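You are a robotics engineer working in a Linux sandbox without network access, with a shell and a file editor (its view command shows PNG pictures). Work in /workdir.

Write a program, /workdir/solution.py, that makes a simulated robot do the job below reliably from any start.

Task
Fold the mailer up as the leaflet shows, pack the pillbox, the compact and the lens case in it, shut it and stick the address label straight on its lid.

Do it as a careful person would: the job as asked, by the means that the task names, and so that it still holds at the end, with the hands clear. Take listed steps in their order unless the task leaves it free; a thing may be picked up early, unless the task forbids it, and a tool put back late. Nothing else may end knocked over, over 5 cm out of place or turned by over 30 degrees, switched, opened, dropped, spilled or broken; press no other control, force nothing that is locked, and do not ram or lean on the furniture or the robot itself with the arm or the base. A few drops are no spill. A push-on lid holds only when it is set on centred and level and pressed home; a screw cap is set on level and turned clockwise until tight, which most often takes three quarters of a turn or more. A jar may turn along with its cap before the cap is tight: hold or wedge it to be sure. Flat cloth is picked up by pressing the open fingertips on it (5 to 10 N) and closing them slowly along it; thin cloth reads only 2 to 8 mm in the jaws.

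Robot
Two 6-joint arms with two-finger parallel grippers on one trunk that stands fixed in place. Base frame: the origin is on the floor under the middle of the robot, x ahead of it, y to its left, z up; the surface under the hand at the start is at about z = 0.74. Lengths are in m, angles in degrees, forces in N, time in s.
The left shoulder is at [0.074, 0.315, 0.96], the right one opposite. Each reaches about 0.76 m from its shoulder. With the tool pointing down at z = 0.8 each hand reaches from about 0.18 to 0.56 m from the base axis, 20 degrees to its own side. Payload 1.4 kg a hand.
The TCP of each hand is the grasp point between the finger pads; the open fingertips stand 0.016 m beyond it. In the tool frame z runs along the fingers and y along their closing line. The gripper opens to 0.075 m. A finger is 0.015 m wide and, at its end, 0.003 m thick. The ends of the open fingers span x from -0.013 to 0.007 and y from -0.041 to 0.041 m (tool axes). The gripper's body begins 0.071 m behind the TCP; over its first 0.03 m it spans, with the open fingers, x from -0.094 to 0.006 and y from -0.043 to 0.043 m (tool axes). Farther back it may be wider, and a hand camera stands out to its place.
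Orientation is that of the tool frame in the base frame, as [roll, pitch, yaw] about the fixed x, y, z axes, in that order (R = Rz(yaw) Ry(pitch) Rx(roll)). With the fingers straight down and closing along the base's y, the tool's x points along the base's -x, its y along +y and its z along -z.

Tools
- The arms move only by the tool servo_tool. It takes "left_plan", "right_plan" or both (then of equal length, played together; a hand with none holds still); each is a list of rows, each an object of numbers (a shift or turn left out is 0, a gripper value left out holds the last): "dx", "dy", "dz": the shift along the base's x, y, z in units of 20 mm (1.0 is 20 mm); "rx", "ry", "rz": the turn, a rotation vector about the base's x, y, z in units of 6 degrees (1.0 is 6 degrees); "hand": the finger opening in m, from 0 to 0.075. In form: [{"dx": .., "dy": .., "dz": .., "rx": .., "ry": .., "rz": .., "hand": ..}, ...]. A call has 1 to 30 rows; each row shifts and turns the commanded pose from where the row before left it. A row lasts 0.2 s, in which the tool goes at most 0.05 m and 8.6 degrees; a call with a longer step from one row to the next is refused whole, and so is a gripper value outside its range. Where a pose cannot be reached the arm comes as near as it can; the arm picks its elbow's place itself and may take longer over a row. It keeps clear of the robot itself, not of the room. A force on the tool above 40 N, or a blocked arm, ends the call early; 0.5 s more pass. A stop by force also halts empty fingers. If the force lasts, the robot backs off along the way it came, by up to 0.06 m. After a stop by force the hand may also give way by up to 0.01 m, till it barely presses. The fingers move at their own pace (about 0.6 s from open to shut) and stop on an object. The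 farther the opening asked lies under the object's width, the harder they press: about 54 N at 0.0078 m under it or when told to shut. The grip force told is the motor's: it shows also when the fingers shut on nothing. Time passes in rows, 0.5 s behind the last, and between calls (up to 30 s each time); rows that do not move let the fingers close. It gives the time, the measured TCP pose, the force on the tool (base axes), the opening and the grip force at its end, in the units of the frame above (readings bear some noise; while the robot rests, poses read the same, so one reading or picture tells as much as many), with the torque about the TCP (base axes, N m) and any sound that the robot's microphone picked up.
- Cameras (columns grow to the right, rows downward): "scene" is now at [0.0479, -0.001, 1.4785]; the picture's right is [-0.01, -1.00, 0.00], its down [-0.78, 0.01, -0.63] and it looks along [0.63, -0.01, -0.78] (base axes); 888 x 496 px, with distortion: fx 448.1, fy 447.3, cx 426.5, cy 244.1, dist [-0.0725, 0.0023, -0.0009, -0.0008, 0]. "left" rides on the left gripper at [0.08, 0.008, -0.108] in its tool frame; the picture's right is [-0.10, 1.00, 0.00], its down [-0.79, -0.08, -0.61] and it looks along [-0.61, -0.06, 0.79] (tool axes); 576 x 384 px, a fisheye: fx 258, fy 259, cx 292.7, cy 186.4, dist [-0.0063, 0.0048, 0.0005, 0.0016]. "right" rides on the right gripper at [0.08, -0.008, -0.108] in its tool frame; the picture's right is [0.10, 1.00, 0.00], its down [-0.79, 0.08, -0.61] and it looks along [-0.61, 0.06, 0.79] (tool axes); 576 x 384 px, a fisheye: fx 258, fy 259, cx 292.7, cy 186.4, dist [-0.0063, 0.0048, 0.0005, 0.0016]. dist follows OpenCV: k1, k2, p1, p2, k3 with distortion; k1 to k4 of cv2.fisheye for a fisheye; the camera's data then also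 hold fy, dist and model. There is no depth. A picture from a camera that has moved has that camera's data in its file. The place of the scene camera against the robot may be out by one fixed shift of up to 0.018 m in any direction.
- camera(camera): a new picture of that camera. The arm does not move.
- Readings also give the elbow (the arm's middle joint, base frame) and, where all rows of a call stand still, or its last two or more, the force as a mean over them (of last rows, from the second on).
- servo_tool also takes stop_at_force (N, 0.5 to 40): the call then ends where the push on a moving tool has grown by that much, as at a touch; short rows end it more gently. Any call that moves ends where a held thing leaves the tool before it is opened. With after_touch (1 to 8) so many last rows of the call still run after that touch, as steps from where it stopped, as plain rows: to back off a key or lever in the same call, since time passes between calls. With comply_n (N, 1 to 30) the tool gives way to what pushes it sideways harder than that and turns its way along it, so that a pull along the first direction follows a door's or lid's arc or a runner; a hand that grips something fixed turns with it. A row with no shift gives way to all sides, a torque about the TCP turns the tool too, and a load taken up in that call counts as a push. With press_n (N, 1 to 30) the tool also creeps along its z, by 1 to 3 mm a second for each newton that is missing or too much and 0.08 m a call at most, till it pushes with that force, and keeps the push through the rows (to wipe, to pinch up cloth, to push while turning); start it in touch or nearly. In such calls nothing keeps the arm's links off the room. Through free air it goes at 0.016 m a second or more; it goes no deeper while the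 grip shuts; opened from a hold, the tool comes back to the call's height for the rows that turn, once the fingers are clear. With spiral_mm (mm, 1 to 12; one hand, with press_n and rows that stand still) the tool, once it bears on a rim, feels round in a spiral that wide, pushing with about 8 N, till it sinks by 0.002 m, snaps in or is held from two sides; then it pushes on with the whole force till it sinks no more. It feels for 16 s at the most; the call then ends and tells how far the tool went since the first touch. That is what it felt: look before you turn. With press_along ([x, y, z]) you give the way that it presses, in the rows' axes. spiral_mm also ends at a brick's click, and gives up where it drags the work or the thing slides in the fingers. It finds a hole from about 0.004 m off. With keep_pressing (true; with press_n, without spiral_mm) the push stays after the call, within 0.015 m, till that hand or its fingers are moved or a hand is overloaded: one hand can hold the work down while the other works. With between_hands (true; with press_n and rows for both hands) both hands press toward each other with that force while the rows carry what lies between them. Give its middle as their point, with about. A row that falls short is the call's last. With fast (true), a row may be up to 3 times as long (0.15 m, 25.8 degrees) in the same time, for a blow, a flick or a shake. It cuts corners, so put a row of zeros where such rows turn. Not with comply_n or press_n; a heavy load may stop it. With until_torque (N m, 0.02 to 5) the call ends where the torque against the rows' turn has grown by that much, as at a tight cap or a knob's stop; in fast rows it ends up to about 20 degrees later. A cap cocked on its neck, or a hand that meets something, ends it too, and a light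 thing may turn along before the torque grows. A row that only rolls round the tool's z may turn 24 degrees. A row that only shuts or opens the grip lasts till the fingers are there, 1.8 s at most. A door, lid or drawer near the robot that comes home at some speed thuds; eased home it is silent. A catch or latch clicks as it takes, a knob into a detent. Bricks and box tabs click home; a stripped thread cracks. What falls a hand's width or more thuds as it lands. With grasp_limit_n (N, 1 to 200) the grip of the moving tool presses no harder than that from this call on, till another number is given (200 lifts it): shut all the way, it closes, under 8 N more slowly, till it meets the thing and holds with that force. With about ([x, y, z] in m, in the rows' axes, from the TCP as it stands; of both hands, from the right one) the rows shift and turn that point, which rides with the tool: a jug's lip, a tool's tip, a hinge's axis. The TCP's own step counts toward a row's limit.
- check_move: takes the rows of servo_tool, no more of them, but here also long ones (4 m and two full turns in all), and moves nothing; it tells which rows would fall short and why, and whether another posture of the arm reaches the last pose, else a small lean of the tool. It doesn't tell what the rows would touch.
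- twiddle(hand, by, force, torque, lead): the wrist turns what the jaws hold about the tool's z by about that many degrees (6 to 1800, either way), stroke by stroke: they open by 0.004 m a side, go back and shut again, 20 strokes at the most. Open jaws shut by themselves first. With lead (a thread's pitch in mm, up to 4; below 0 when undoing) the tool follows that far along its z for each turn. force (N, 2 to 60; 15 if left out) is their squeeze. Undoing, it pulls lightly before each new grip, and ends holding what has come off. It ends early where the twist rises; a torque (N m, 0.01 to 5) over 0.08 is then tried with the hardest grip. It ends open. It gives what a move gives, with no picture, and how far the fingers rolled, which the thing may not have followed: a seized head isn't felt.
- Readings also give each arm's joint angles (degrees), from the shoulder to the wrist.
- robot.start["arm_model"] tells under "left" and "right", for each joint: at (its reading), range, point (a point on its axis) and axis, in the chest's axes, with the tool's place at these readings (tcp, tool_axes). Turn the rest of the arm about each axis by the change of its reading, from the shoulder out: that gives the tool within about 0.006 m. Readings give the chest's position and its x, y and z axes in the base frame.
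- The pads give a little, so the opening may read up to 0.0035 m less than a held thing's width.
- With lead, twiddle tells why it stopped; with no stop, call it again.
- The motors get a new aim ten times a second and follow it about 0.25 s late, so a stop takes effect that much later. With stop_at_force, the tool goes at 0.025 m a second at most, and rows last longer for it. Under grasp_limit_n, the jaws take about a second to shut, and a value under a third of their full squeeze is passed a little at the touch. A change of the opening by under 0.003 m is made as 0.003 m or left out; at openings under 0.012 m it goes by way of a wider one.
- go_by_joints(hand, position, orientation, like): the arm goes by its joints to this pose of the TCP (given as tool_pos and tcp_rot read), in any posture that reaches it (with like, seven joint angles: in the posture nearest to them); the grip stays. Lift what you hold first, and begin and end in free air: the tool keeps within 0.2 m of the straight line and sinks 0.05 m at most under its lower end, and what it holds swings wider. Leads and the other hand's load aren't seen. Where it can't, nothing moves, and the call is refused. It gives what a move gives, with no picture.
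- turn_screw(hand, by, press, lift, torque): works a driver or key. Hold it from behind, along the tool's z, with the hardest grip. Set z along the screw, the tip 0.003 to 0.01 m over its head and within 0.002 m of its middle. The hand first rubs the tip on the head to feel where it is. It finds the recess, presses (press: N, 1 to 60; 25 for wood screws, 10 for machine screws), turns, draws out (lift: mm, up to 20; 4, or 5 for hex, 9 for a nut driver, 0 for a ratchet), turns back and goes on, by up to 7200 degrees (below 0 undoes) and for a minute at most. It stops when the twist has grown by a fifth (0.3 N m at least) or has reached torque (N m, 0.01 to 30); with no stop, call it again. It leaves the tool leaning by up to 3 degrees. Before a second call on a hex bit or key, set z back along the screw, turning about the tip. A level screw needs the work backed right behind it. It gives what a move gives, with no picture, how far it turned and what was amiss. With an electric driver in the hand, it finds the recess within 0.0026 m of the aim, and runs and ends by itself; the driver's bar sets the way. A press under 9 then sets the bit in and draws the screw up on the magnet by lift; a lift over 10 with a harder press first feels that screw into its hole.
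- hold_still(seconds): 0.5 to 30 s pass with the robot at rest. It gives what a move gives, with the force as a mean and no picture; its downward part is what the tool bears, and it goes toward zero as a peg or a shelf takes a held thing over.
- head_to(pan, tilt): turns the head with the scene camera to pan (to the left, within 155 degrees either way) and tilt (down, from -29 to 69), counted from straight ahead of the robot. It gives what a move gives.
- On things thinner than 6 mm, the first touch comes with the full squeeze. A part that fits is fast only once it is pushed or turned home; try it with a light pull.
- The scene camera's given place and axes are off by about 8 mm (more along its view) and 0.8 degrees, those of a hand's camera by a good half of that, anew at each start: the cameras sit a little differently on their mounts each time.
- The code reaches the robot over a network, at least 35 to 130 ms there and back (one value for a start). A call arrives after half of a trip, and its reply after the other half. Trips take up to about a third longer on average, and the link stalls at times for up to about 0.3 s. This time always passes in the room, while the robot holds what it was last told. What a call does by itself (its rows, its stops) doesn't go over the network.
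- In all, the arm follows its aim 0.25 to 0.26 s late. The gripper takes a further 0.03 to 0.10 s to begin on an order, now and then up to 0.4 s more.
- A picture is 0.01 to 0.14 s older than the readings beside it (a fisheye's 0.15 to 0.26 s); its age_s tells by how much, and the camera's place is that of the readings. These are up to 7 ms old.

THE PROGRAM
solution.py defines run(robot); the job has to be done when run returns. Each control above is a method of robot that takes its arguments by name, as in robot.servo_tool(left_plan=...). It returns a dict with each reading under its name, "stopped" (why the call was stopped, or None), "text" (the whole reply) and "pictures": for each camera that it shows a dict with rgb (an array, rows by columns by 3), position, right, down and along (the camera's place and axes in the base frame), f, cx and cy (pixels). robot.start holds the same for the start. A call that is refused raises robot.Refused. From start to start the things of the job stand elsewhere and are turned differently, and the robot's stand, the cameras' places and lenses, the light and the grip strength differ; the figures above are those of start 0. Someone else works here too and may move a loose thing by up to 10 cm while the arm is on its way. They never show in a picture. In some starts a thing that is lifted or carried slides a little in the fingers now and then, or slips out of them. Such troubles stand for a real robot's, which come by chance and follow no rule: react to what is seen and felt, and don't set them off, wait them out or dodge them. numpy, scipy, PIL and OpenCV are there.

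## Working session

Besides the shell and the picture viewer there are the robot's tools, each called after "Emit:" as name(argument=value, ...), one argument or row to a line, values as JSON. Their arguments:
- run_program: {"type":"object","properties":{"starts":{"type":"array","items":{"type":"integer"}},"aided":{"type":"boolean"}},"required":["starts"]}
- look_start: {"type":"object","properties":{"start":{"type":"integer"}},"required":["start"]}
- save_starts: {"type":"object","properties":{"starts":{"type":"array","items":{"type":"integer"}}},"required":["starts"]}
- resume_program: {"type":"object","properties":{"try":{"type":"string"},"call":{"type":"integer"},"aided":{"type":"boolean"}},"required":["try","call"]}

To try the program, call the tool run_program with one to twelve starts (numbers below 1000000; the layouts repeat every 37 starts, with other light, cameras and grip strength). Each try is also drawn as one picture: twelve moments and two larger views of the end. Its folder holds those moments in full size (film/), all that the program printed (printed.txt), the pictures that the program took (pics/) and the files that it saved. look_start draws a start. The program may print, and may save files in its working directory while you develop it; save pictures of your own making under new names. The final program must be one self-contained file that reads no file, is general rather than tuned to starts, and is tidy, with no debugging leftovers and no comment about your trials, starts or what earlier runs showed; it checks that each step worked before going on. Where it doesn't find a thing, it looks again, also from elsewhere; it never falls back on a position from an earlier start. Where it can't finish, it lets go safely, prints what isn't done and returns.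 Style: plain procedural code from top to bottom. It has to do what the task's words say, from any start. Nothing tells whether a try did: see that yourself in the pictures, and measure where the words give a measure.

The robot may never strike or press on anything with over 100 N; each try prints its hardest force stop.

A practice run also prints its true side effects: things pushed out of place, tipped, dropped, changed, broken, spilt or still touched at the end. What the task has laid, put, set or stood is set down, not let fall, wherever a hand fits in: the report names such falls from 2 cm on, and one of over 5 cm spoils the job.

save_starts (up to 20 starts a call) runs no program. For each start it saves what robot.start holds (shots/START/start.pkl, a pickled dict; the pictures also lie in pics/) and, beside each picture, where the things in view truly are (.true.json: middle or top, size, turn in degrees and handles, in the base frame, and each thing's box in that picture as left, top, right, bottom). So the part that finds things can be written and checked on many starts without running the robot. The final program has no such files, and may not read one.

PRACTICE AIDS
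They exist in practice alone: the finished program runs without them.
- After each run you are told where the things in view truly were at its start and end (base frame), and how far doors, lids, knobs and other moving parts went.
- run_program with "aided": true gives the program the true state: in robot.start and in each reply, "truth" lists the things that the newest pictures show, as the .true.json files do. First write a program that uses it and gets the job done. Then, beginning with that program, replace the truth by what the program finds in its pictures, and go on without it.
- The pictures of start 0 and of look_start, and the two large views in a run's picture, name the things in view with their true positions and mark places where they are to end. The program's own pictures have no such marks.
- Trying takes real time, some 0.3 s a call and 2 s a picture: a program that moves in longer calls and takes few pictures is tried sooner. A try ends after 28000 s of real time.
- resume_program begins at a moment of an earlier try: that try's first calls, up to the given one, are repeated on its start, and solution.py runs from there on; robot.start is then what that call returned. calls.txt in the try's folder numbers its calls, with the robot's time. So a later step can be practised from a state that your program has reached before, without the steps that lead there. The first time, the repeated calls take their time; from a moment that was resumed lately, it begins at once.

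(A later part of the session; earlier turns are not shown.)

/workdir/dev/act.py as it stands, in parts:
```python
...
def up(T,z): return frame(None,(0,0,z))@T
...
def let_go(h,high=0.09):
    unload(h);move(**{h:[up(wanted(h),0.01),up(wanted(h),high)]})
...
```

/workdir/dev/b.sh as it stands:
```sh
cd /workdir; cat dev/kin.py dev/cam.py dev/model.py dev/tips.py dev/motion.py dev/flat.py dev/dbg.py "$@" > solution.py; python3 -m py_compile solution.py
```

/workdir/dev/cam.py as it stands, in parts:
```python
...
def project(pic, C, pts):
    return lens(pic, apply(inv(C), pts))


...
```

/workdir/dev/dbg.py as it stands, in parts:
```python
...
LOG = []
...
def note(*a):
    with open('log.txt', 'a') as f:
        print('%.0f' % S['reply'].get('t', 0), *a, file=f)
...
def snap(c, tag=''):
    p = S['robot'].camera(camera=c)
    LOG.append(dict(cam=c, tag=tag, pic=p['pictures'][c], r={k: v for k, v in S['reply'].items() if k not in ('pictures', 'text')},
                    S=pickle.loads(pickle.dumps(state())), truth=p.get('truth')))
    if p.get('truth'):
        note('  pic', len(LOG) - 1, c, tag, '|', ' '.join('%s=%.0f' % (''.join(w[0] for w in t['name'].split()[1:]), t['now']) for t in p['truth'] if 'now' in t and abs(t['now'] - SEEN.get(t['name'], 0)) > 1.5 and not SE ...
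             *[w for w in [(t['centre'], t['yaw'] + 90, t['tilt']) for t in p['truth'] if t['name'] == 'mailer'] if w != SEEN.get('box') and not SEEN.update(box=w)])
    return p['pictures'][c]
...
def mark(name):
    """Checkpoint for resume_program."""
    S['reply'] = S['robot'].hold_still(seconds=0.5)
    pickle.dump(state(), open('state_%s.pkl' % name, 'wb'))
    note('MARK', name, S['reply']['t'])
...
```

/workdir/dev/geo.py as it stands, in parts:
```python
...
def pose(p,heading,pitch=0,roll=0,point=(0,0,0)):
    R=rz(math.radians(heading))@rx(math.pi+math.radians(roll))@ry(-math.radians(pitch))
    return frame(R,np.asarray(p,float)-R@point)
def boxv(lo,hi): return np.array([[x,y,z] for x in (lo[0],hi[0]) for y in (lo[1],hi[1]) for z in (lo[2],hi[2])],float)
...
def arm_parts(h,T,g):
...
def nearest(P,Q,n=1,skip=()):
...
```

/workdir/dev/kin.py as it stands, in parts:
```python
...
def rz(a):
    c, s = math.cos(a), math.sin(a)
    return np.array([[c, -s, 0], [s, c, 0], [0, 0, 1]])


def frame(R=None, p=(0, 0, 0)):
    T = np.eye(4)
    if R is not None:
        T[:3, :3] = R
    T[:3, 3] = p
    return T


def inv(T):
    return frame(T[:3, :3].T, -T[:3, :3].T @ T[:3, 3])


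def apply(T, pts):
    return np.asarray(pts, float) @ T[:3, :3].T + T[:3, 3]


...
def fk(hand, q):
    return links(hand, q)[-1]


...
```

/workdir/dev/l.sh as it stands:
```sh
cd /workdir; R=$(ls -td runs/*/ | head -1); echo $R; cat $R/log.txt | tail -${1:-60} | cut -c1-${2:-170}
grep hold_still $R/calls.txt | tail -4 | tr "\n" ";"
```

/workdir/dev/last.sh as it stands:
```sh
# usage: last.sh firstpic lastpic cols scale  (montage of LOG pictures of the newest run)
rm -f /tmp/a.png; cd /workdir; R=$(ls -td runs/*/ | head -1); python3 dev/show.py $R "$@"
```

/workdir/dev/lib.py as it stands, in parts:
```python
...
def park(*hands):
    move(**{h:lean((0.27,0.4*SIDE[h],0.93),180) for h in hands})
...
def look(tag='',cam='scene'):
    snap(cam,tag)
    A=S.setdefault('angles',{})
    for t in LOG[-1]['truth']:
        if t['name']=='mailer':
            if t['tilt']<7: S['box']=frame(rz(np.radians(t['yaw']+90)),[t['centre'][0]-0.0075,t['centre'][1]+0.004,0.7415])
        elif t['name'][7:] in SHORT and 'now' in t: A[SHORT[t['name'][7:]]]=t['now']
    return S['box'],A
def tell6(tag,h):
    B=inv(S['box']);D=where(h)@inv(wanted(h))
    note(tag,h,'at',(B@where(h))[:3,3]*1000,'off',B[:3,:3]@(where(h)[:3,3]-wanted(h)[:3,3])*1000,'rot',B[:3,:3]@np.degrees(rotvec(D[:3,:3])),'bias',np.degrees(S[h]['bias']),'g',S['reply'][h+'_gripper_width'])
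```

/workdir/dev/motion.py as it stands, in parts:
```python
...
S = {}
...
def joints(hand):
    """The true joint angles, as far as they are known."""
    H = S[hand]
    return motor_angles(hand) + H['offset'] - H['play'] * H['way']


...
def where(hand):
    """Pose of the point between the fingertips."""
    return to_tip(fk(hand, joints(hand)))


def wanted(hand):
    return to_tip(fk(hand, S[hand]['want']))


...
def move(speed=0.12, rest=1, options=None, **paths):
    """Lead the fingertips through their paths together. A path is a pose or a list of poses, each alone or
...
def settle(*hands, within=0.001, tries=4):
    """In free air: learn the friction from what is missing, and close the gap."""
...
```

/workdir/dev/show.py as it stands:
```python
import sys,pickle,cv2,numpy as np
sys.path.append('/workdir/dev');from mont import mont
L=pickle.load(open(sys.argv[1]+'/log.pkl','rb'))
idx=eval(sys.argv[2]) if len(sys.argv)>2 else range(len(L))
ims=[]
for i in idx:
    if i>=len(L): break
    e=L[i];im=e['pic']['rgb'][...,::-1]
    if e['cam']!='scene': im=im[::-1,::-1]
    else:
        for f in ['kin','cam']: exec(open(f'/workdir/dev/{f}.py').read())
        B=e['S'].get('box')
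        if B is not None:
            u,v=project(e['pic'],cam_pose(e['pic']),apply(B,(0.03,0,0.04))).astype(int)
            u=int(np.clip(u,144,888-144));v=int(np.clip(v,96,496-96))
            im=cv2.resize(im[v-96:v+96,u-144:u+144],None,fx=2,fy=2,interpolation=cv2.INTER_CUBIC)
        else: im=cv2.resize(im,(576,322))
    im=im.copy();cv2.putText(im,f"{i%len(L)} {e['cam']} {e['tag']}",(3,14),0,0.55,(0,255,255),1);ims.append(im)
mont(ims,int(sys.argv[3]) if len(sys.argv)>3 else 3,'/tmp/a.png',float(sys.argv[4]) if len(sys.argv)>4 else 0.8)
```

Emit:
resume_program(
  try="066_start0",
  call=645,
  aided=true,
)

```text
start 0: the program ran to its end; ended at 1018 s after 12 calls; force stops 0; side effects: none; picture: runs/067_start0/film.png
truly, at the start (base frame, m): mailer middle [0.463, 0.016, 0.741], turned -89.0 degrees; pillbox middle [0.403, 0.433, 0.759], turned 62.0 degrees; mailer inside top [0.467, 0.016, 0.743], turned -89.0 degrees; compact middle [0.474, 0.395, 0.758], turned 62.0 degrees; lens case middle [0.544, 0.357, 0.758], turned 62.0 degrees; address label middle [0.436, -0.342, 0.815], turned -82.0 degrees; label feeder middle [0.474, -0.336, 0.777], turned -82.0 degrees; mailer right inner wall middle [0.466, -0.173, 0.741], turned to 0.0 degrees (shut 90.0, open 0.0); mailer right wall top middle [0.465, -0.139, 0.741], turned to 0.0 degrees (shut 90.0, open 0.0); mailer right front ear middle [0.378, -0.095, 0.741], turned to -0.0 degrees (shut 90.0, open 0.0); lost property board middle [0.478, 0.392, 0.745], turned 62.0 degrees; mailer right outer wall middle [0.465, -0.104, 0.741], turned to -0.0 degrees (shut 90.0, open 0.0)
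truly, at the end (base frame, m): mailer middle [0.417, -0.004, 0.741], turned -90.0 degrees; pillbox middle [0.443, -0.007, 0.752], turned -95.0 degrees; mailer inside top [0.421, -0.004, 0.743], turned -90.0 degrees; compact middle [0.401, 0.028, 0.751], turned 61.0 degrees; lens case middle [0.396, -0.034, 0.751], turned -93.0 degrees; address label middle [0.436, -0.342, 0.815], turned -82.0 degrees; label feeder middle [0.474, -0.336, 0.777], turned -81.0 degrees; lost property board middle [0.478, 0.392, 0.745], turned 62.0 degrees; mailer right wall top middle [0.417, -0.089, 0.804], turned to 92.1 degrees (shut 90.0, open 0.0); mailer left wall top middle [0.417, 0.082, 0.805], turned to 88.0 degrees (shut 90.0, open 0.0); mailer right front ear middle [0.385, -0.089, 0.772], turned to 89.5 degrees (shut 90.0, open 0.0); mailer left front ear middle [0.386, 0.082, 0.772], turned to 89.5 degrees (shut 90.0, open 0.0); mailer right outer wall middle [0.417, -0.092, 0.773], turned to 89.6 degrees (shut 90.0, open 0.0); mailer left outer wall middle [0.417, 0.085, 0.773], turned to 89.6 degrees (shut 90.0, open 0.0); mailer right inner wall middle [0.417, -0.085, 0.773], turned to 87.3 degrees (shut 90.0, open 0.0); mailer right lid wing middle [0.418, -0.081, 0.78], turned to 89.0 degrees (shut 90.0, open 0.0)
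truly, parts that move: mailer right inner wall turns from 90 (shut) to 0 (open) degrees: 0 at the start, 0 to 87.3 on the way, 87.3 at the end; mailer right wall top turns from 90 (shut) to 0 (open) degrees: 0 at the start, 0 to 92.1 on the way, 92.1 at the end; mailer right front ear turns from 90 (shut) to 0 (open) degrees: -0 at the start, -0 to 89.5 on the way, 89.5 at the end; mailer right outer wall turns from 90 (shut) to 0 (open) degrees: -0 at the start, -0 to 89.6 on the way, 89.6 at the end; mailer tuck flap turns from 90 (shut) to 0 (open) degrees: 77.1 at the start, 75.6 to 135.3 on the way, 89.8 at the end; mailer left lid wing turns from 90 (shut) to 0 (open) degrees: 88.4 at the start, 88.3 to 88.5 on the way, 88.5 at the end; mailer lid turns from 90 (shut) to 0 (open) degrees: 2.4 at the start, 2.4 to 91.4 on the way, 89.8 at the end; mailer right lid wing turns from 90 (shut) to 0 (open) degrees: 86.9 at the start, 86.9 to 89 on the way, 89 at the end
```

```bash
cd /workdir; sh dev/l.sh 80 200 | sed 's/bias.*g / g /' | grep -v '| *$'; sh dev/last.sh "range(1,5)" 2 1.1
```

```text
runs/067_start0/
1000   pic 0 scene  | rwt=92 rfe=90 lwt=88 lfe=90 row=90 low=90 riw=87 rlw=89 ([0.417, -0.004, 0.741], 0.0, 0)
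1002   pic 1 right label | l=90 tf=90 fw=89
593 929.6 s hold_still;606 949.1 s hold_still;643 998.3 s hold_still;645 999.5 s hold_still;
```

View /tmp/a.png

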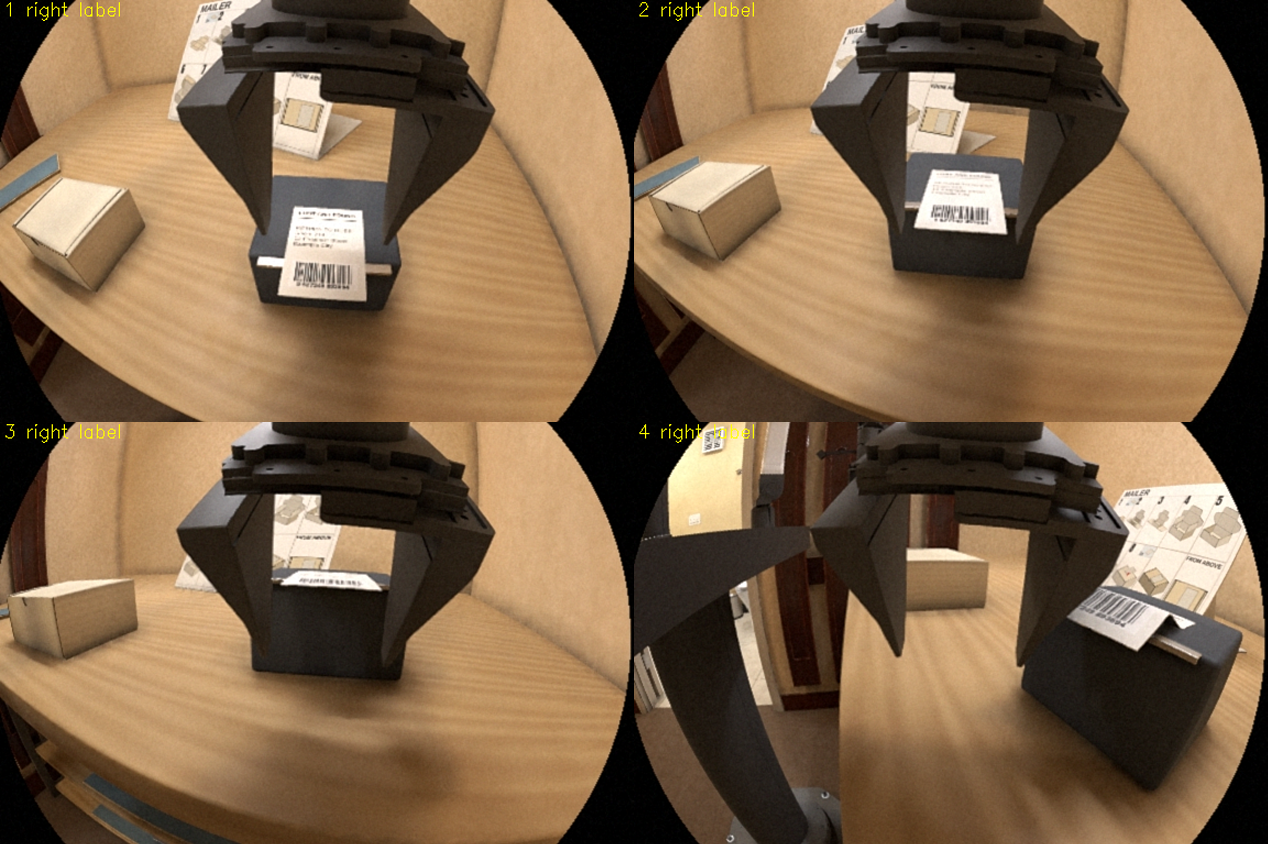

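```bash
cd /workdir; cat > /tmp/g2.py <<'EOF'
exec(open('/workdir/dev/geo.py').read())
L=pickle.load(open('/workdir/dev/lay.pkl','rb'))
stand={'plate':boxv((-0.1,-0.4,0.86),(0.165,0.4,0.965))}
table={'t':boxv((0.1,-1,0.6),(1,1,0.74))}
for s in range(37):
    a=L[s]['address label'];F=frame(rz(np.radians(a['yaw']+90)),a['centre']);best=[]
    for phi in range(80,9,-5):
        for p in sorted(range(-30,61,10),key=abs):
            T=F@pose((-0.032,0,0),270,p,phi,(0.002,0,0))
            P,q,m=arm_parts('right',T,0.02)
            if m<0.05: continue
            P.pop('upper')
            if nearest(P,stand)[0][0]<10 or nearest(P,table)[0][0]<10: continue
            best.append(p)
        if best: break
    print(s,phi,best,end=' | ' if s%4!=3 else '\n')
print()
for x in (0.375,0.41,0.44):
  for yaw in (0,20,40):
    for phi in range(80,9,-5):
        best=[]
        for p in range(-30,61,10):
            P,q,m=arm_parts('right',frame(rz(np.radians(yaw)),(x,-0.025,0.812))@pose((0,0,0),270,p,phi,(0.002,0,0)),0.01);P.pop('upper')
            if m>0.05 and nearest(P,stand)[0][0]>10 and nearest(P,table)[0][0]>10: best.append(p)
        if best: print(x,yaw,phi,best);break
EOF
python3 /tmp/g2.py
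```

```text
0 55 [-30] | 1 80 [20] | 2 65 [10] | 3 80 [-20, -30]
4 80 [40] | 5 80 [40] | 6 80 [0, -10, 10] | 7 80 [-30]
8 80 [-20] | 9 35 [-30] | 10 75 [20] | 11 80 [30]
12 75 [40] | 13 75 [-30, 50] | 14 65 [-30] | 15 80 [-20, -30]
16 75 [-30] | 17 80 [10] | 18 75 [30] | 19 10 []
20 65 [-30] | 21 80 [40] | 22 45 [-30] | 23 80 [40]
24 10 [] | 25 40 [-20, -30] | 26 75 [-20, -30, 60] | 27 80 [0, -10, -20]
28 80 [30] | 29 80 [-30] | 30 60 [-30] | 31 80 [-20, -30]
32 65 [-30] | 33 80 [0, -10, -20] | 34 80 [-20, -30] | 35 60 [-30]
36 75 [-30] | 
0.375 0 75 [-30]
0.375 20 65 [50, 60]
0.375 40 75 [50]
0.41 0 80 [-20]
0.41 20 70 [60]
0.41 40 75 [40, 50]
0.44 0 80 [-20, -10]
0.44 20 75 [-30, 60]
0.44 40 80 [40]
```

```bash
cd /workdir; cat > dev/exp45.py <<'EOF'
FROM='066_start0/state_shut'
def lab(tag):
    for c in ('left','right'): snap(c,tag)
    for t in LOG[-1]['truth']+LOG[-2]['truth']:
        if t['name']=='address label': note('>>',tag,t['centre'],t['yaw'],t['tilt'],t['size'],t['foot_top_z'],S['reply']['right_gripper_width'],S['reply']['right_ft_force']);break
def work():
    B,A=look();h='right'
    t=[t for t in LOG[-1]['truth'] if t['name']=='address label'][0]
    L=frame(rz(np.radians(t['yaw']+90)),np.array(t['centre'])+(-0.0075,0.004,0))
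    def at(X,z,g,phi=45,p=-10,F=L,Y=0): return (F@pose((X,Y,z),270,p,phi,(0.0,-g/2,0)),g)
    note(at(0,0,0.03)[0][:3,1])
    move(left=B@pose((-0.06,-0.05,0.16),140,45,0),speed=0.15)
    move(right=[at(-0.06,0.08,0.03,25),at(-0.06,0.0,0.03),at(-0.055,-0.014,0.03)],speed=0.12);settle(h);lab('near')
    move(right=[at(-0.032,-0.012,0.03)],speed=0.03);settle(h,tries=2);lab('under')
    move(right=[at(-0.031,-0.004,0.018),at(-0.030,0.001,0.0)],speed=0.02,rest=3);lab('pinched')
    mark('pinched')
    move(right=[at(-0.025,0.02,0.0)],speed=0.03);lab('20')
    move(right=[at(-0.015,0.045,0.0)],speed=0.03);lab('45')
    move(right=[at(-0.015,0.1,0.0)],speed=0.03);lab('100');look('up')
    mark('peeled')
EOF
sh dev/b.sh dev/lib.py dev/act.py dev/paths.py dev/exp45.py; python3 - <<'EOF'
exec(open('/workdir/dev/geo.py').read())
print(pose((0,0,0),270,-10,45)[:3,:3])
EOF
```

```text
[[-0.1 -0.7  0.7]
 [-1.   0.  -0.2]
 [ 0.1 -0.7 -0.7]]
```

```bash
cd /workdir; sed -i 's/(0.0,-g\/2,0))/(0.0,g\/2,0))/' dev/exp45.py; sh dev/b.sh dev/lib.py dev/act.py dev/paths.py dev/exp45.py
```

```text
(no output)
```

Emit:
resume_program(
  try="066_start0",
  call=645,
  aided=true,
)

```text
start 0: the program ran to its end; ended at 1029 s after 29 calls; force stops 0; side effects: none; picture: runs/068_start0/film.png
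truly, at the start (base frame, m): mailer middle [0.463, 0.016, 0.741], turned -89.0 degrees; pillbox middle [0.403, 0.433, 0.759], turned 62.0 degrees; mailer inside top [0.467, 0.016, 0.743], turned -89.0 degrees; compact middle [0.474, 0.395, 0.758], turned 62.0 degrees; lens case middle [0.544, 0.357, 0.758], turned 62.0 degrees; address label middle [0.436, -0.342, 0.815], turned -82.0 degrees; label feeder middle [0.474, -0.336, 0.777], turned -82.0 degrees; mailer right inner wall middle [0.466, -0.173, 0.741], turned to 0.0 degrees (shut 90.0, open 0.0); mailer right wall top middle [0.465, -0.139, 0.741], turned to 0.0 degrees (shut 90.0, open 0.0); mailer right front ear middle [0.378, -0.095, 0.741], turned to -0.0 degrees (shut 90.0, open 0.0); lost property board middle [0.478, 0.392, 0.745], turned 62.0 degrees; mailer right outer wall middle [0.465, -0.104, 0.741], turned to -0.0 degrees (shut 90.0, open 0.0)
truly, at the end (base frame, m): mailer middle [0.417, -0.004, 0.741], turned -90.0 degrees; address label middle [0.436, -0.342, 0.815], turned -81.0 degrees; mailer right wall top middle [0.417, -0.089, 0.804], turned to 92.1 degrees (shut 90.0, open 0.0); mailer lid middle [0.418, -0.004, 0.804], turned to 89.8 degrees (shut 90.0, open 0.0); mailer tuck flap middle [0.363, -0.003, 0.775], turned to 89.8 degrees (shut 90.0, open 0.0); mailer front wall middle [0.36, -0.003, 0.773], turned to 89.3 degrees (shut 90.0, open 0.0); mailer right inner wall middle [0.417, -0.085, 0.773], turned to 87.3 degrees (shut 90.0, open 0.0); mailer right outer wall middle [0.417, -0.092, 0.773], turned to 89.6 degrees (shut 90.0, open 0.0); label feeder middle [0.474, -0.336, 0.777], turned -81.0 degrees; mailer left wall top middle [0.417, 0.082, 0.805], turned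 to 88.0 degrees (shut 90.0, open 0.0); mailer back wall middle [0.473, -0.004, 0.773], turned to 91.0 degrees (shut 90.0, open 0.0); mailer left lid wing middle [0.418, 0.074, 0.78], turned to 89.0 degrees (shut 90.0, open 0.0); mailer left front ear middle [0.386, 0.082, 0.772], turned to 89.5 degrees (shut 90.0, open 0.0); mailer left inner wall middle [0.417, 0.078, 0.774], turned to 91.3 degrees (shut 90.0, open 0.0); mailer left outer wall middle [0.417, 0.085, 0.773], turned to 89.6 degrees (shut 90.0, open 0.0)
truly, parts that move: mailer right inner wall turns from 90 (shut) to 0 (open) degrees: 0 at the start, 0 to 87.3 on the way, 87.3 at the end; mailer right wall top turns from 90 (shut) to 0 (open) degrees: 0 at the start, 0 to 92.1 on the way, 92.1 at the end; mailer right front ear turns from 90 (shut) to 0 (open) degrees: -0 at the start, -0 to -0 on the way, -0 at the end; mailer right outer wall turns from 90 (shut) to 0 (open) degrees: -0 at the start, -0 to 89.6 on the way, 89.6 at the end; mailer left wall top turns from 90 (shut) to 0 (open) degrees: 88 at the start, 88 to 88 on the way, 88 at the end; mailer left outer wall turns from 90 (shut) to 0 (open) degrees: 89.6 at the start, 89.6 to 89.6 on the way, 89.6 at the end; mailer right lid wing turns from 90 (shut) to 0 (open) degrees: 89 at the start, 89 to 89 on the way, 89 at the end; mailer left inner wall turns from 90 (shut) to 0 (open) degrees: 91.3 at the start, 91.3 to 91.3 on the way, 91.3 at the end
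```

```bash
cd /workdir; sh dev/l.sh 80 200 | sed 's/bias.*g / g /' | grep -v '| *$'; sh dev/last.sh "range(1,14)" 4 0.55
```

```text
runs/068_start0/
1000   pic 0 scene  | rwt=92 lwt=88 row=90 low=90 riw=87 rlw=89 liw=91 llw=89 tf=90 fw=89 l=90
1000 [-0.7 -0.1 -0.7]
1013   pic 1 left near | bw=91 lfe=90 ([0.417, -0.004, 0.741], 0.0, 0)
1013 >> near [0.439, -0.342, 0.828] -81.0 16 [0.06, 0.09, 0.0] [0.815, 0.841] 0.03 [-3.5, 3.3, 3.8]
1017 >> under [0.446, -0.341, 0.837] -81.0 36 [0.06, 0.09, 0.0] [0.815, 0.859] 0.03 [-0.8, 1.9, -7.9]
1020 >> pinched [0.439, -0.342, 0.828] -81.0 18 [0.06, 0.09, 0.0] [0.815, 0.841] 0.0 [5.3, 3.3, -5.3]
1021 MARK pinched 1021.0
1023 >> 20 [0.443, -0.341, 0.834] -81.0 29 [0.06, 0.09, 0.0] [0.815, 0.853] 0.0 [1.1, -0.8, -8.4]
1025 >> 45 [0.451, -0.34, 0.841] -81.0 47 [0.06, 0.09, 0.0] [0.815, 0.867] 0.0 [0.4, -0.8, -5.6]
1028 >> 100 [0.436, -0.342, 0.815] -81.0 0 [0.06, 0.09, 0.0] [0.814, 0.816] 0.0 [1.4, -2.3, -6.2]
1029 MARK peeled 1029.2
643 998.3 s hold_still;645 999.5 s hold_still;663 1021.0 s hold_still;674 1029.2 s hold_still;
```

View /tmp/a.png

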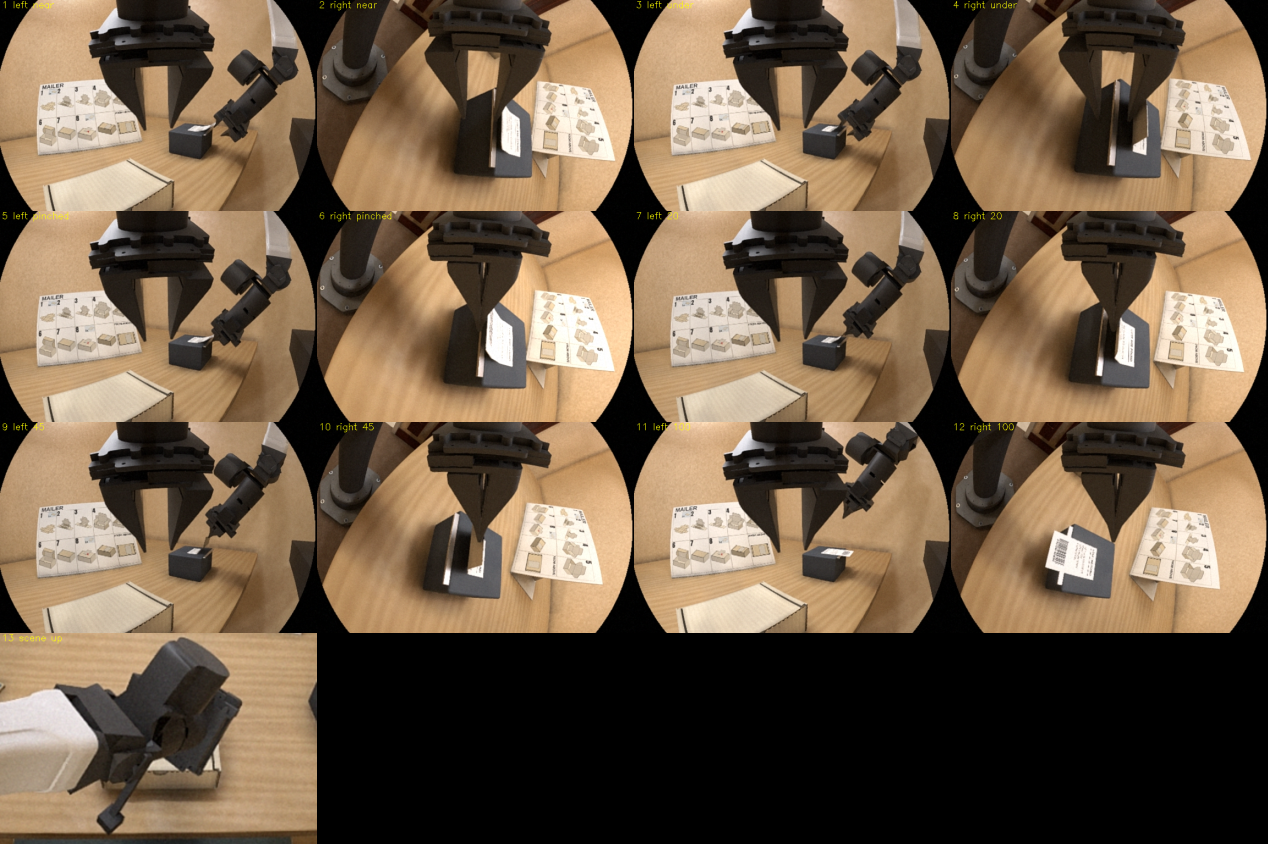

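```bash
cd /workdir; cat > /tmp/v.py <<'EOF'
exec(open('/workdir/dev/geo.py').read())
LOG=pickle.load(open('/workdir/runs/068_start0/log.pkl','rb'))
L=frame(rz(np.radians(9)),(0.436-0.0075,-0.342+0.004,0.815));ims=[]
for i in (2,12):
    e=LOG[i];S.update(e['S']);S['reply']=e['r'];h=e['cam'];C=fk(h,joints(h))@S[h]['eye'];im=np.ascontiguousarray(e['pic']['rgb'][...,::-1])
    print((inv(L)@where(h))[:3,3]*1000,(inv(L)@wanted(h))[:3,3]*1000,np.degrees(S[h]['offset']))
    k=2;im=cv2.resize(im,None,fx=k,fy=k)
    p=project(e['pic'],C,apply(L,[(-0.045,-0.03,0),(-0.045,0.03,0),(0.045,0.03,0),(0.045,-0.03,0)]))*k
    cv2.polylines(im,[p.astype(np.int32)],True,(0,255,0),1)
    g=e['r'][h+'_gripper_width']
    for s in (1,-1): cv2.circle(im,tuple((project(e['pic'],C,apply(where(h),(0,s*g/2,0)))*k).astype(int)),3,(0,0,255),-1)
    ims.append(cv2.rotate(im,cv2.ROTATE_180)[100:700,250:900])
cv2.imwrite('/tmp/a.png',np.hstack(ims))
EOF
python3 /tmp/v.py; sed -n '646,660p' runs/068_start0/calls.txt
```

```text
[-44.5  -0.4  -2.4] [-44.4  -0.   -3.4] [-0.1 -0.4  1.1  0.9 -0.7  2. ]
[-15.7   0.  100.3] [-15.   0. 100.] [-0.1 -0.4  1.1  0.9 -0.7  2. ]
646 999.6 s camera
647 1003.8 s servo_tool
648 1009.0 s servo_tool
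649 1010.2 s servo_tool
650 1011.2 s servo_tool
651 1012.2 s servo_tool
652 1013.2 s servo_tool
653 1013.3 s camera
654 1013.6 s camera
655 1015.3 s servo_tool
656 1016.3 s servo_tool
657 1017.4 s servo_tool
658 1017.5 s camera
659 1017.6 s camera
660 1019.6 s servo_tool
```

View /tmp/a.png

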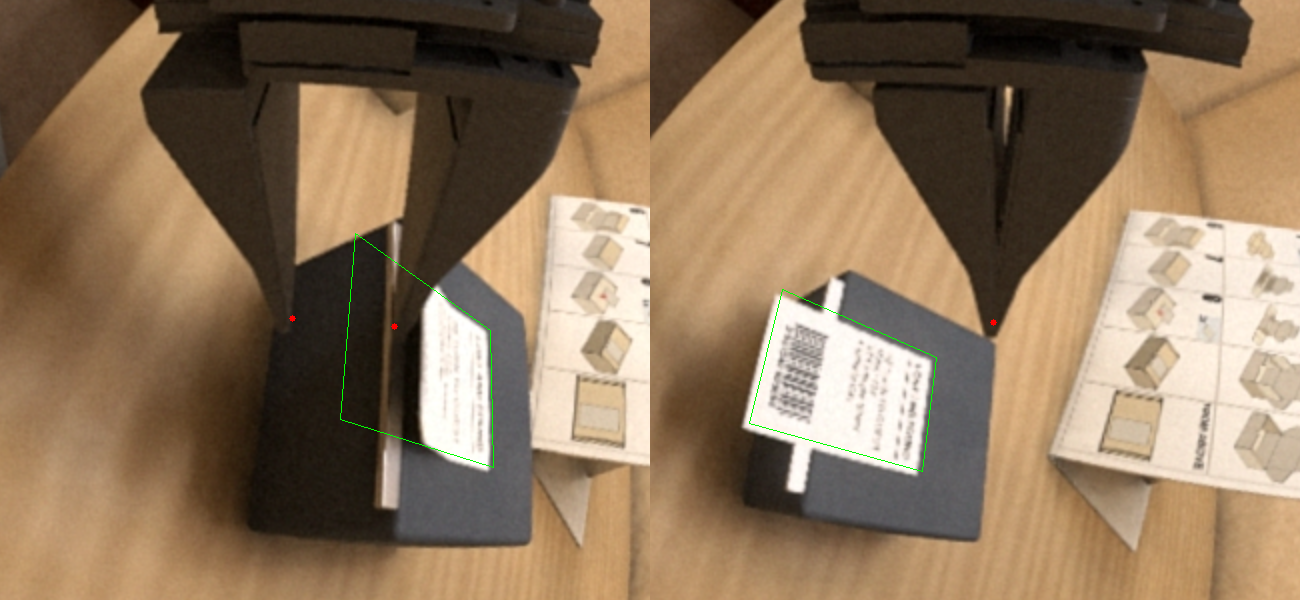

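```bash
cd /workdir; python3 - <<'EOF'
s=open('dev/exp45.py').read()
s=s.replace("move(right=[at(-0.06,0.08,0.03,25),at(-0.06,0.0,0.03),at(-0.055,-0.014,0.03)],speed=0.12);settle(h);lab('near')","move(right=[at(-0.09,0.08,0.04,25),at(-0.085,0.015,0.04,40),at(-0.085,-0.012,0.04,40)],speed=0.1);tell6('first',h);settle(h);lab('near')")
s=s.replace("move(right=[at(-0.032,-0.012,0.03)],speed=0.03)","move(right=[at(-0.06,-0.013,0.04),at(-0.032,-0.012,0.04)],speed=0.03);tell6('under',h)")
open('dev/exp45.py','w').write(s)
EOF
sh dev/b.sh dev/lib.py dev/act.py dev/paths.py dev/exp45.py
```

```text
(no output)
```

Emit:
resume_program(
  try="066_start0",
  call=645,
  aided=true,
)

```text
start 0: the program ran to its end; ended at 1029 s after 28 calls; force stops 0; side effects: lp label is still touched; picture: runs/069_start0/film.png
truly, at the start (base frame, m): mailer middle [0.463, 0.016, 0.741], turned -89.0 degrees; pillbox middle [0.403, 0.433, 0.759], turned 62.0 degrees; mailer inside top [0.467, 0.016, 0.743], turned -89.0 degrees; compact middle [0.474, 0.395, 0.758], turned 62.0 degrees; lens case middle [0.544, 0.357, 0.758], turned 62.0 degrees; address label middle [0.436, -0.342, 0.815], turned -82.0 degrees; label feeder middle [0.474, -0.336, 0.777], turned -82.0 degrees; mailer right inner wall middle [0.466, -0.173, 0.741], turned to 0.0 degrees (shut 90.0, open 0.0); mailer right wall top middle [0.465, -0.139, 0.741], turned to 0.0 degrees (shut 90.0, open 0.0); mailer right front ear middle [0.378, -0.095, 0.741], turned to -0.0 degrees (shut 90.0, open 0.0); lost property board middle [0.478, 0.392, 0.745], turned 62.0 degrees; mailer right outer wall middle [0.465, -0.104, 0.741], turned to -0.0 degrees (shut 90.0, open 0.0)
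truly, at the end (base frame, m): mailer middle [0.417, -0.004, 0.741], turned -90.0 degrees; address label middle [0.438, -0.342, 0.904], turned -82.0 degrees; mailer right wall top middle [0.417, -0.089, 0.804], turned to 92.1 degrees (shut 90.0, open 0.0); mailer lid middle [0.418, -0.004, 0.804], turned to 89.8 degrees (shut 90.0, open 0.0); mailer tuck flap middle [0.363, -0.003, 0.775], turned to 89.8 degrees (shut 90.0, open 0.0); mailer front wall middle [0.36, -0.003, 0.773], turned to 89.3 degrees (shut 90.0, open 0.0); mailer right inner wall middle [0.417, -0.085, 0.773], turned to 87.3 degrees (shut 90.0, open 0.0); mailer right outer wall middle [0.417, -0.092, 0.773], turned to 89.6 degrees (shut 90.0, open 0.0); label feeder middle [0.474, -0.336, 0.777], turned -81.0 degrees; mailer left wall top middle [0.417, 0.082, 0.805], turned to 88.0 degrees (shut 90.0, open 0.0); mailer back wall middle [0.473, -0.004, 0.773], turned to 91.0 degrees (shut 90.0, open 0.0); mailer left lid wing middle [0.418, 0.074, 0.78], turned to 89.0 degrees (shut 90.0, open 0.0); mailer left front ear middle [0.386, 0.082, 0.772], turned to 89.5 degrees (shut 90.0, open 0.0); mailer left inner wall middle [0.417, 0.078, 0.774], turned to 91.3 degrees (shut 90.0, open 0.0); mailer left outer wall middle [0.417, 0.085, 0.773], turned to 89.6 degrees (shut 90.0, open 0.0)
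truly, parts that move: mailer right inner wall turns from 90 (shut) to 0 (open) degrees: 0 at the start, 0 to 87.3 on the way, 87.3 at the end; mailer right wall top turns from 90 (shut) to 0 (open) degrees: 0 at the start, 0 to 92.1 on the way, 92.1 at the end; mailer right front ear turns from 90 (shut) to 0 (open) degrees: -0 at the start, -0 to -0 on the way, -0 at the end; mailer right outer wall turns from 90 (shut) to 0 (open) degrees: -0 at the start, -0 to 89.6 on the way, 89.6 at the end; mailer left wall top turns from 90 (shut) to 0 (open) degrees: 88 at the start, 88 to 88 on the way, 88 at the end; mailer left outer wall turns from 90 (shut) to 0 (open) degrees: 89.6 at the start, 89.6 to 89.6 on the way, 89.6 at the end; mailer right lid wing turns from 90 (shut) to 0 (open) degrees: 89 at the start, 89 to 89 on the way, 89 at the end; mailer left inner wall turns from 90 (shut) to 0 (open) degrees: 91.3 at the start, 91.3 to 91.3 on the way, 91.3 at the end
```

```bash
cd /workdir; sh dev/l.sh 80 200 | sed 's/bias.*g / g /' | grep -v '| *$'; sh dev/last.sh "(2,4,6,8,9,10,11,12)" 4 0.55
```

```text
runs/069_start0/
1000   pic 0 scene  | rwt=92 lwt=88 row=90 low=90 riw=87 rlw=89 liw=91 llw=89 tf=90 fw=89 l=90
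1000 [-0.7 -0.1 -0.7]
1010 first right at [ -53.  -348.7   65.9] off [-3.1  0.2 -8.5] rot [ 0.1  1.6 -0.1]  g 0.0413
1014   pic 1 left near | bw=91 lfe=90 ([0.417, -0.004, 0.741], 0.0, 0)
1014 >> near [0.436, -0.342, 0.815] -81.0 0 [0.06, 0.09, 0.0] [0.814, 0.816] 0.0413 [2.9, -2.4, -2.6]
1016 under right at [   1.1 -342.6   76.3] off [-0.3 -1.8  0.7] rot [ 0.   0.4 -0.2]  g 0.0415
1018 >> under [0.436, -0.342, 0.816] -81.0 0 [0.06, 0.09, 0.0] [0.815, 0.818] 0.0415 [0.3, -1.6, 6.2]
1020 >> pinched [0.44, -0.342, 0.828] -81.0 8 [0.06, 0.09, 0.0] [0.815, 0.84] 0.0003 [7.0, 2.6, -5.2]
1021 MARK pinched 1021.1
1023 >> 20 [0.441, -0.341, 0.837] -81.0 28 [0.06, 0.09, 0.0] [0.815, 0.859] 0.0003 [0.3, -1.7, -6.7]
1025 >> 45 [0.439, -0.342, 0.849] -82.0 49 [0.06, 0.09, 0.0] [0.815, 0.882] 0.0003 [1.2, -1.6, -7.6]
1028 >> 100 [0.438, -0.342, 0.903] -82.0 49 [0.06, 0.09, 0.0] [0.87, 0.937] 0.0003 [1.7, -2.2, -5.4]
1029 MARK peeled 1029.3
643 998.3 s hold_still;645 999.5 s hold_still;662 1021.1 s hold_still;673 1029.3 s hold_still;
```

View /tmp/a.png

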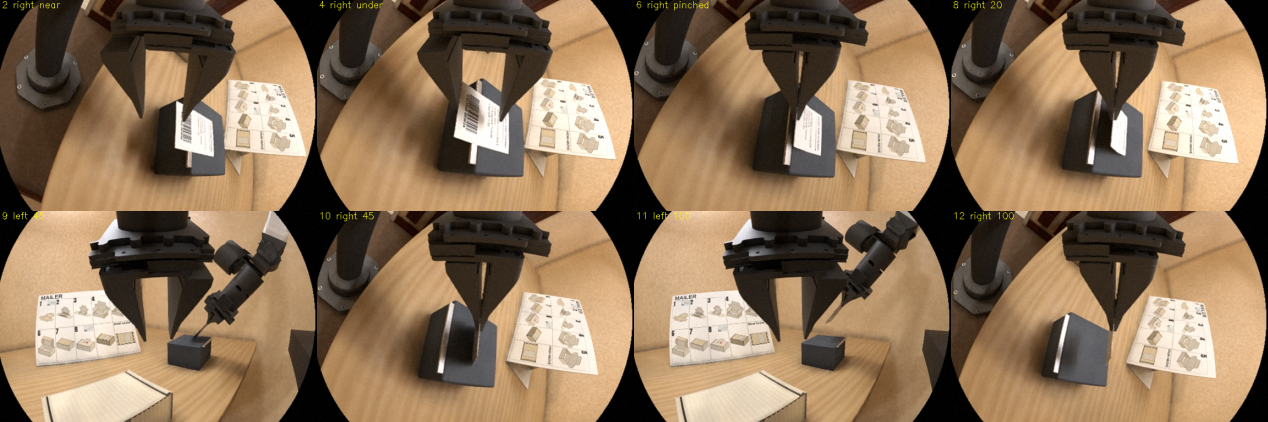

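```bash
cd /workdir; cat > dev/exp46.py <<'EOF'
FROM='069_start0/state_peeled'
def lab(tag,cams=('left','right')):
    for c in cams: snap(c,tag)
    for t in LOG[-1]['truth']+LOG[-2]['truth']:
        if t['name']=='address label': note('>>',tag,t['centre'],t['yaw'],t['tilt'],t['foot_top_z'],S['reply']['right_gripper_width'],S['reply']['right_ft_force']);break
def work():
    B=S['box'];h='right';o='left';look();Y=-0.018;top=0.0645;free=0.06
    def at(X,z,g=0.0,phi=45,p=-10): return (B@pose((X,Y,top+z),270,p,phi,(0.0,g/2,0)),g)
    move(left=[B@pose((-0.03,0.12,0.16),140,30,0),B@pose((0.0,0.05,0.11),110,40,0)],speed=0.15)
    a=math.radians(49)
    move(right=[at(0.047-free*math.cos(a),0.11),at(0.047-free*math.cos(a),free*math.sin(a)+0.02)],speed=0.12);settle(h);lab('over')
    for d in (47,38,28,18,8,3):
        a=math.radians(d);k=free*(1-0.07*((49-d)/49)**2)
        move(right=at(0.047-k*math.cos(a),free*math.sin(a)),speed=0.03,rest=2);tell6('lay',h)
        if d in (47,28,3): lab('lay %d'%d)
    P=B@pose((0.022,Y+0.012,top+0.001),90,35,0,(0.002,0,0))
    move(left=[(up(P,0.03),0.0),up(P,0.012)]);settle(o,tries=2);move(left=[P,(None,None,(0,0,-8))],speed=0.03);lab('pressed')
    mark('laid')
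    move(right=[at(0.047-k,0.004,0.012)],speed=0.03,rest=2);lab('opened')
    move(right=[at(0.047-k-0.02,0.005,0.012)],speed=0.03);lab('20')
    move(right=[at(0.047-k-0.045,0.005,0.012)],speed=0.03);lab('45')
    move(right=[at(0.047-k-0.05,0.06,0.012,30)]);let_go(o);park('left','right');lab('end',('left','scene'))
    mark('stuck')
EOF
sh dev/b.sh dev/lib.py dev/act.py dev/paths.py dev/exp46.py
```

```text
(no output)
```

Emit:
resume_program(
  try="069_start0",
  call=673,
  aided=true,
)

```text
start 0: the program ran to its end; ended at 1036 s after 3 calls; force stops 0; side effects: lp label is still touched; picture: runs/070_start0/film.png
truly, at the start (base frame, m): mailer middle [0.463, 0.016, 0.741], turned -89.0 degrees; pillbox middle [0.403, 0.433, 0.759], turned 62.0 degrees; mailer inside top [0.467, 0.016, 0.743], turned -89.0 degrees; compact middle [0.474, 0.395, 0.758], turned 62.0 degrees; lens case middle [0.544, 0.357, 0.758], turned 62.0 degrees; address label middle [0.436, -0.342, 0.815], turned -82.0 degrees; label feeder middle [0.474, -0.336, 0.777], turned -82.0 degrees; mailer right inner wall middle [0.466, -0.173, 0.741], turned to 0.0 degrees (shut 90.0, open 0.0); mailer right wall top middle [0.465, -0.139, 0.741], turned to 0.0 degrees (shut 90.0, open 0.0); mailer right front ear middle [0.378, -0.095, 0.741], turned to -0.0 degrees (shut 90.0, open 0.0); lost property board middle [0.478, 0.392, 0.745], turned 62.0 degrees; mailer right outer wall middle [0.465, -0.104, 0.741], turned to -0.0 degrees (shut 90.0, open 0.0)
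truly, at the end (base frame, m): address label middle [0.441, -0.094, 0.901], turned -91.0 degrees; mailer left wall top middle [0.417, 0.082, 0.805], turned to 88.0 degrees (shut 90.0, open 0.0); mailer left lid wing middle [0.418, 0.074, 0.78], turned to 89.0 degrees (shut 90.0, open 0.0); mailer lid middle [0.418, -0.004, 0.804], turned to 89.8 degrees (shut 90.0, open 0.0); mailer left inner wall middle [0.417, 0.078, 0.774], turned to 91.3 degrees (shut 90.0, open 0.0); mailer left outer wall middle [0.417, 0.085, 0.773], turned to 89.6 degrees (shut 90.0, open 0.0); mailer tuck flap middle [0.363, -0.003, 0.775], turned to 89.8 degrees (shut 90.0, open 0.0); mailer back wall middle [0.473, -0.004, 0.773], turned to 91.0 degrees (shut 90.0, open 0.0); mailer front wall middle [0.36, -0.003, 0.773], turned to 89.3 degrees (shut 90.0, open 0.0); mailer right wall top middle [0.417, -0.089, 0.804], turned to 92.1 degrees (shut 90.0, open 0.0); mailer right lid wing middle [0.418, -0.081, 0.78], turned to 89.0 degrees (shut 90.0, open 0.0); mailer right inner wall middle [0.417, -0.085, 0.773], turned to 87.3 degrees (shut 90.0, open 0.0); mailer right outer wall middle [0.417, -0.092, 0.773], turned to 89.6 degrees (shut 90.0, open 0.0); label feeder middle [0.474, -0.336, 0.777], turned -81.0 degrees; lost property board middle [0.478, 0.392, 0.745], turned 62.0 degrees; mailer leaflet middle [0.83, -0.112, 0.873], turned -108.0 degrees
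truly, parts that move: mailer right inner wall turns from 90 (shut) to 0 (open) degrees: 0 at the start, 0 to 87.3 on the way, 87.3 at the end; mailer right wall top turns from 90 (shut) to 0 (open) degrees: 0 at the start, 0 to 92.1 on the way, 92.1 at the end; mailer right front ear turns from 90 (shut) to 0 (open) degrees: -0 at the start, -0 to -0 on the way, -0 at the end; mailer right outer wall turns from 90 (shut) to 0 (open) degrees: -0 at the start, -0 to 89.6 on the way, 89.6 at the end; mailer left wall top turns from 90 (shut) to 0 (open) degrees: 88 at the start, 88 to 88 on the way, 88 at the end; mailer left outer wall turns from 90 (shut) to 0 (open) degrees: 89.6 at the start, 89.6 to 89.6 on the way, 89.6 at the end; mailer right lid wing turns from 90 (shut) to 0 (open) degrees: 89 at the start, 89 to 89 on the way, 89 at the end; mailer left inner wall turns from 90 (shut) to 0 (open) degrees: 91.3 at the start, 91.3 to 91.3 on the way, 91.3 at the end
```

```bash
cd /workdir; sh dev/l.sh 80 200 | sed 's/bias.*g / g /' | grep -v '| *$'; sh dev/last.sh "(1,3,5,7,8,10,11,12,14,15,16,18)" 4 0.55
```

```text
runs/070_start0/
1029   pic 0 scene  | rwt=92 l=90 tf=90 fw=89 rlw=89 riw=87 row=90 lwt=88 llw=89 liw=91 low=90
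1036 SAID right hand out of reach, approached as far as the arm can: row 12 (row 12: the arm would meet the other arm; short by 0.006 m and 0.0 degrees)
1036 FAILED right hand out of reach, approached as far as the arm can: r
643 998.3 s hold_still;645 999.5 s hold_still;662 1021.1 s hold_still;673 1029.3 s hold_still;Traceback (most recent call last):
  File "/workdir/dev/show.py", line 19, in <module>
    mont(ims,int(sys.argv[3]) if len(sys.argv)>3 else 3,'/tmp/a.png',float(sys.argv[4]) if len(sys.argv)>4 else 0.8)
    ~~~~^^^^^^^^^^^^^^^^^^^^^^^^^^^^^^^^^^^^^^^^^^^^^^^^^^^^^^^^^^^^^^^^^^^^^^^^^^^^^^^^^^^^^^^^^^^^^^^^^^^^^^^^^^^^
  File "/workdir/dev/mont.py", line 4, in mont
    H=max(i.shape[0] for i in ims);W=max(i.shape[1] for i in ims)
ValueError: max() iterable argument is empty
```

View /tmp/a.png

```text
The path /tmp/a.png does not exist. Please provide a valid path.
```

```bash
cd /workdir; sed -i 's/B@pose((0.0,0.05,0.11),110,40,0)/B@pose((0.04,0.11,0.10),95,45,0)/; s/top+0.001),90,35,0/top+0.001),90,42,0/; s/(0.022,Y+0.012/(0.028,Y+0.012/' dev/exp46.py; sh dev/b.sh dev/lib.py dev/act.py dev/paths.py dev/exp46.py
```

```text
(no output)
```

Emit:
resume_program(
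  try="069_start0",
  call=673,
  aided=true,
)

```text
start 0: the program ran to its end; ended at 1063 s after 36 calls; force stops 0; side effects: lp label is still touched; picture: runs/071_start0/film.png
truly, at the start (base frame, m): mailer middle [0.463, 0.016, 0.741], turned -89.0 degrees; pillbox middle [0.403, 0.433, 0.759], turned 62.0 degrees; mailer inside top [0.467, 0.016, 0.743], turned -89.0 degrees; compact middle [0.474, 0.395, 0.758], turned 62.0 degrees; lens case middle [0.544, 0.357, 0.758], turned 62.0 degrees; address label middle [0.436, -0.342, 0.815], turned -82.0 degrees; label feeder middle [0.474, -0.336, 0.777], turned -82.0 degrees; mailer right inner wall middle [0.466, -0.173, 0.741], turned to 0.0 degrees (shut 90.0, open 0.0); mailer right wall top middle [0.465, -0.139, 0.741], turned to 0.0 degrees (shut 90.0, open 0.0); mailer right front ear middle [0.378, -0.095, 0.741], turned to -0.0 degrees (shut 90.0, open 0.0); lost property board middle [0.478, 0.392, 0.745], turned 62.0 degrees; mailer right outer wall middle [0.465, -0.104, 0.741], turned to -0.0 degrees (shut 90.0, open 0.0)
truly, at the end (base frame, m): address label middle [0.43, -0.023, 0.805], turned -91.0 degrees; mailer lid middle [0.418, -0.003, 0.802], turned to 91.5 degrees (shut 90.0, open 0.0); mailer back wall middle [0.474, -0.004, 0.773], turned to 91.0 degrees (shut 90.0, open 0.0); mailer left wall top middle [0.418, 0.082, 0.805], turned to 88.0 degrees (shut 90.0, open 0.0); mailer left lid wing middle [0.419, 0.074, 0.779], turned to 89.1 degrees (shut 90.0, open 0.0); mailer tuck flap middle [0.364, -0.003, 0.772], turned to 88.1 degrees (shut 90.0, open 0.0); mailer left inner wall middle [0.418, 0.078, 0.774], turned to 91.4 degrees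 (shut 90.0, open 0.0); mailer front wall middle [0.361, -0.003, 0.773], turned to 89.4 degrees (shut 90.0, open 0.0); mailer right wall top middle [0.417, -0.089, 0.804], turned to 92.0 degrees (shut 90.0, open 0.0); mailer right lid wing middle [0.419, -0.081, 0.779], turned to 89.0 degrees (shut 90.0, open 0.0); mailer left outer wall middle [0.418, 0.085, 0.773], turned to 89.6 degrees (shut 90.0, open 0.0); mailer right inner wall middle [0.417, -0.085, 0.773], turned to 87.3 degrees (shut 90.0, open 0.0); mailer right outer wall middle [0.417, -0.092, 0.773], turned to 89.6 degrees (shut 90.0, open 0.0); label feeder middle [0.474, -0.336, 0.777], turned -81.0 degrees; mailer leaflet middle [0.83, -0.112, 0.873], turned -108.0 degrees; lost property board middle [0.478, 0.392, 0.745], turned 62.0 degrees
truly, parts that move: mailer right inner wall turns from 90 (shut) to 0 (open) degrees: 0 at the start, 0 to 87.3 on the way, 87.3 at the end; mailer right wall top turns from 90 (shut) to 0 (open) degrees: 0 at the start, 0 to 92.1 on the way, 92 at the end; mailer right front ear turns from 90 (shut) to 0 (open) degrees: -0 at the start, -0 to 89.5 on the way, 89.5 at the end; mailer right outer wall turns from 90 (shut) to 0 (open) degrees: -0 at the start, -0 to 89.6 on the way, 89.6 at the end; mailer lid turns from 90 (shut) to 0 (open) degrees: 89.8 at the start, 89.3 to 91.5 on the way, 91.5 at the end; mailer tuck flap turns from 90 (shut) to 0 (open) degrees: 89.8 at the start, 88.1 to 90.3 on the way, 88.1 at the end; mailer front wall turns from 90 (shut) to 0 (open) degrees: 89.3 at the start, 89.3 to 89.4 on the way, 89.4 at the end; mailer left wall top turns from 90 (shut) to 0 (open) degrees: 88 at the start, 88 to 88 on the way, 88 at the end
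```

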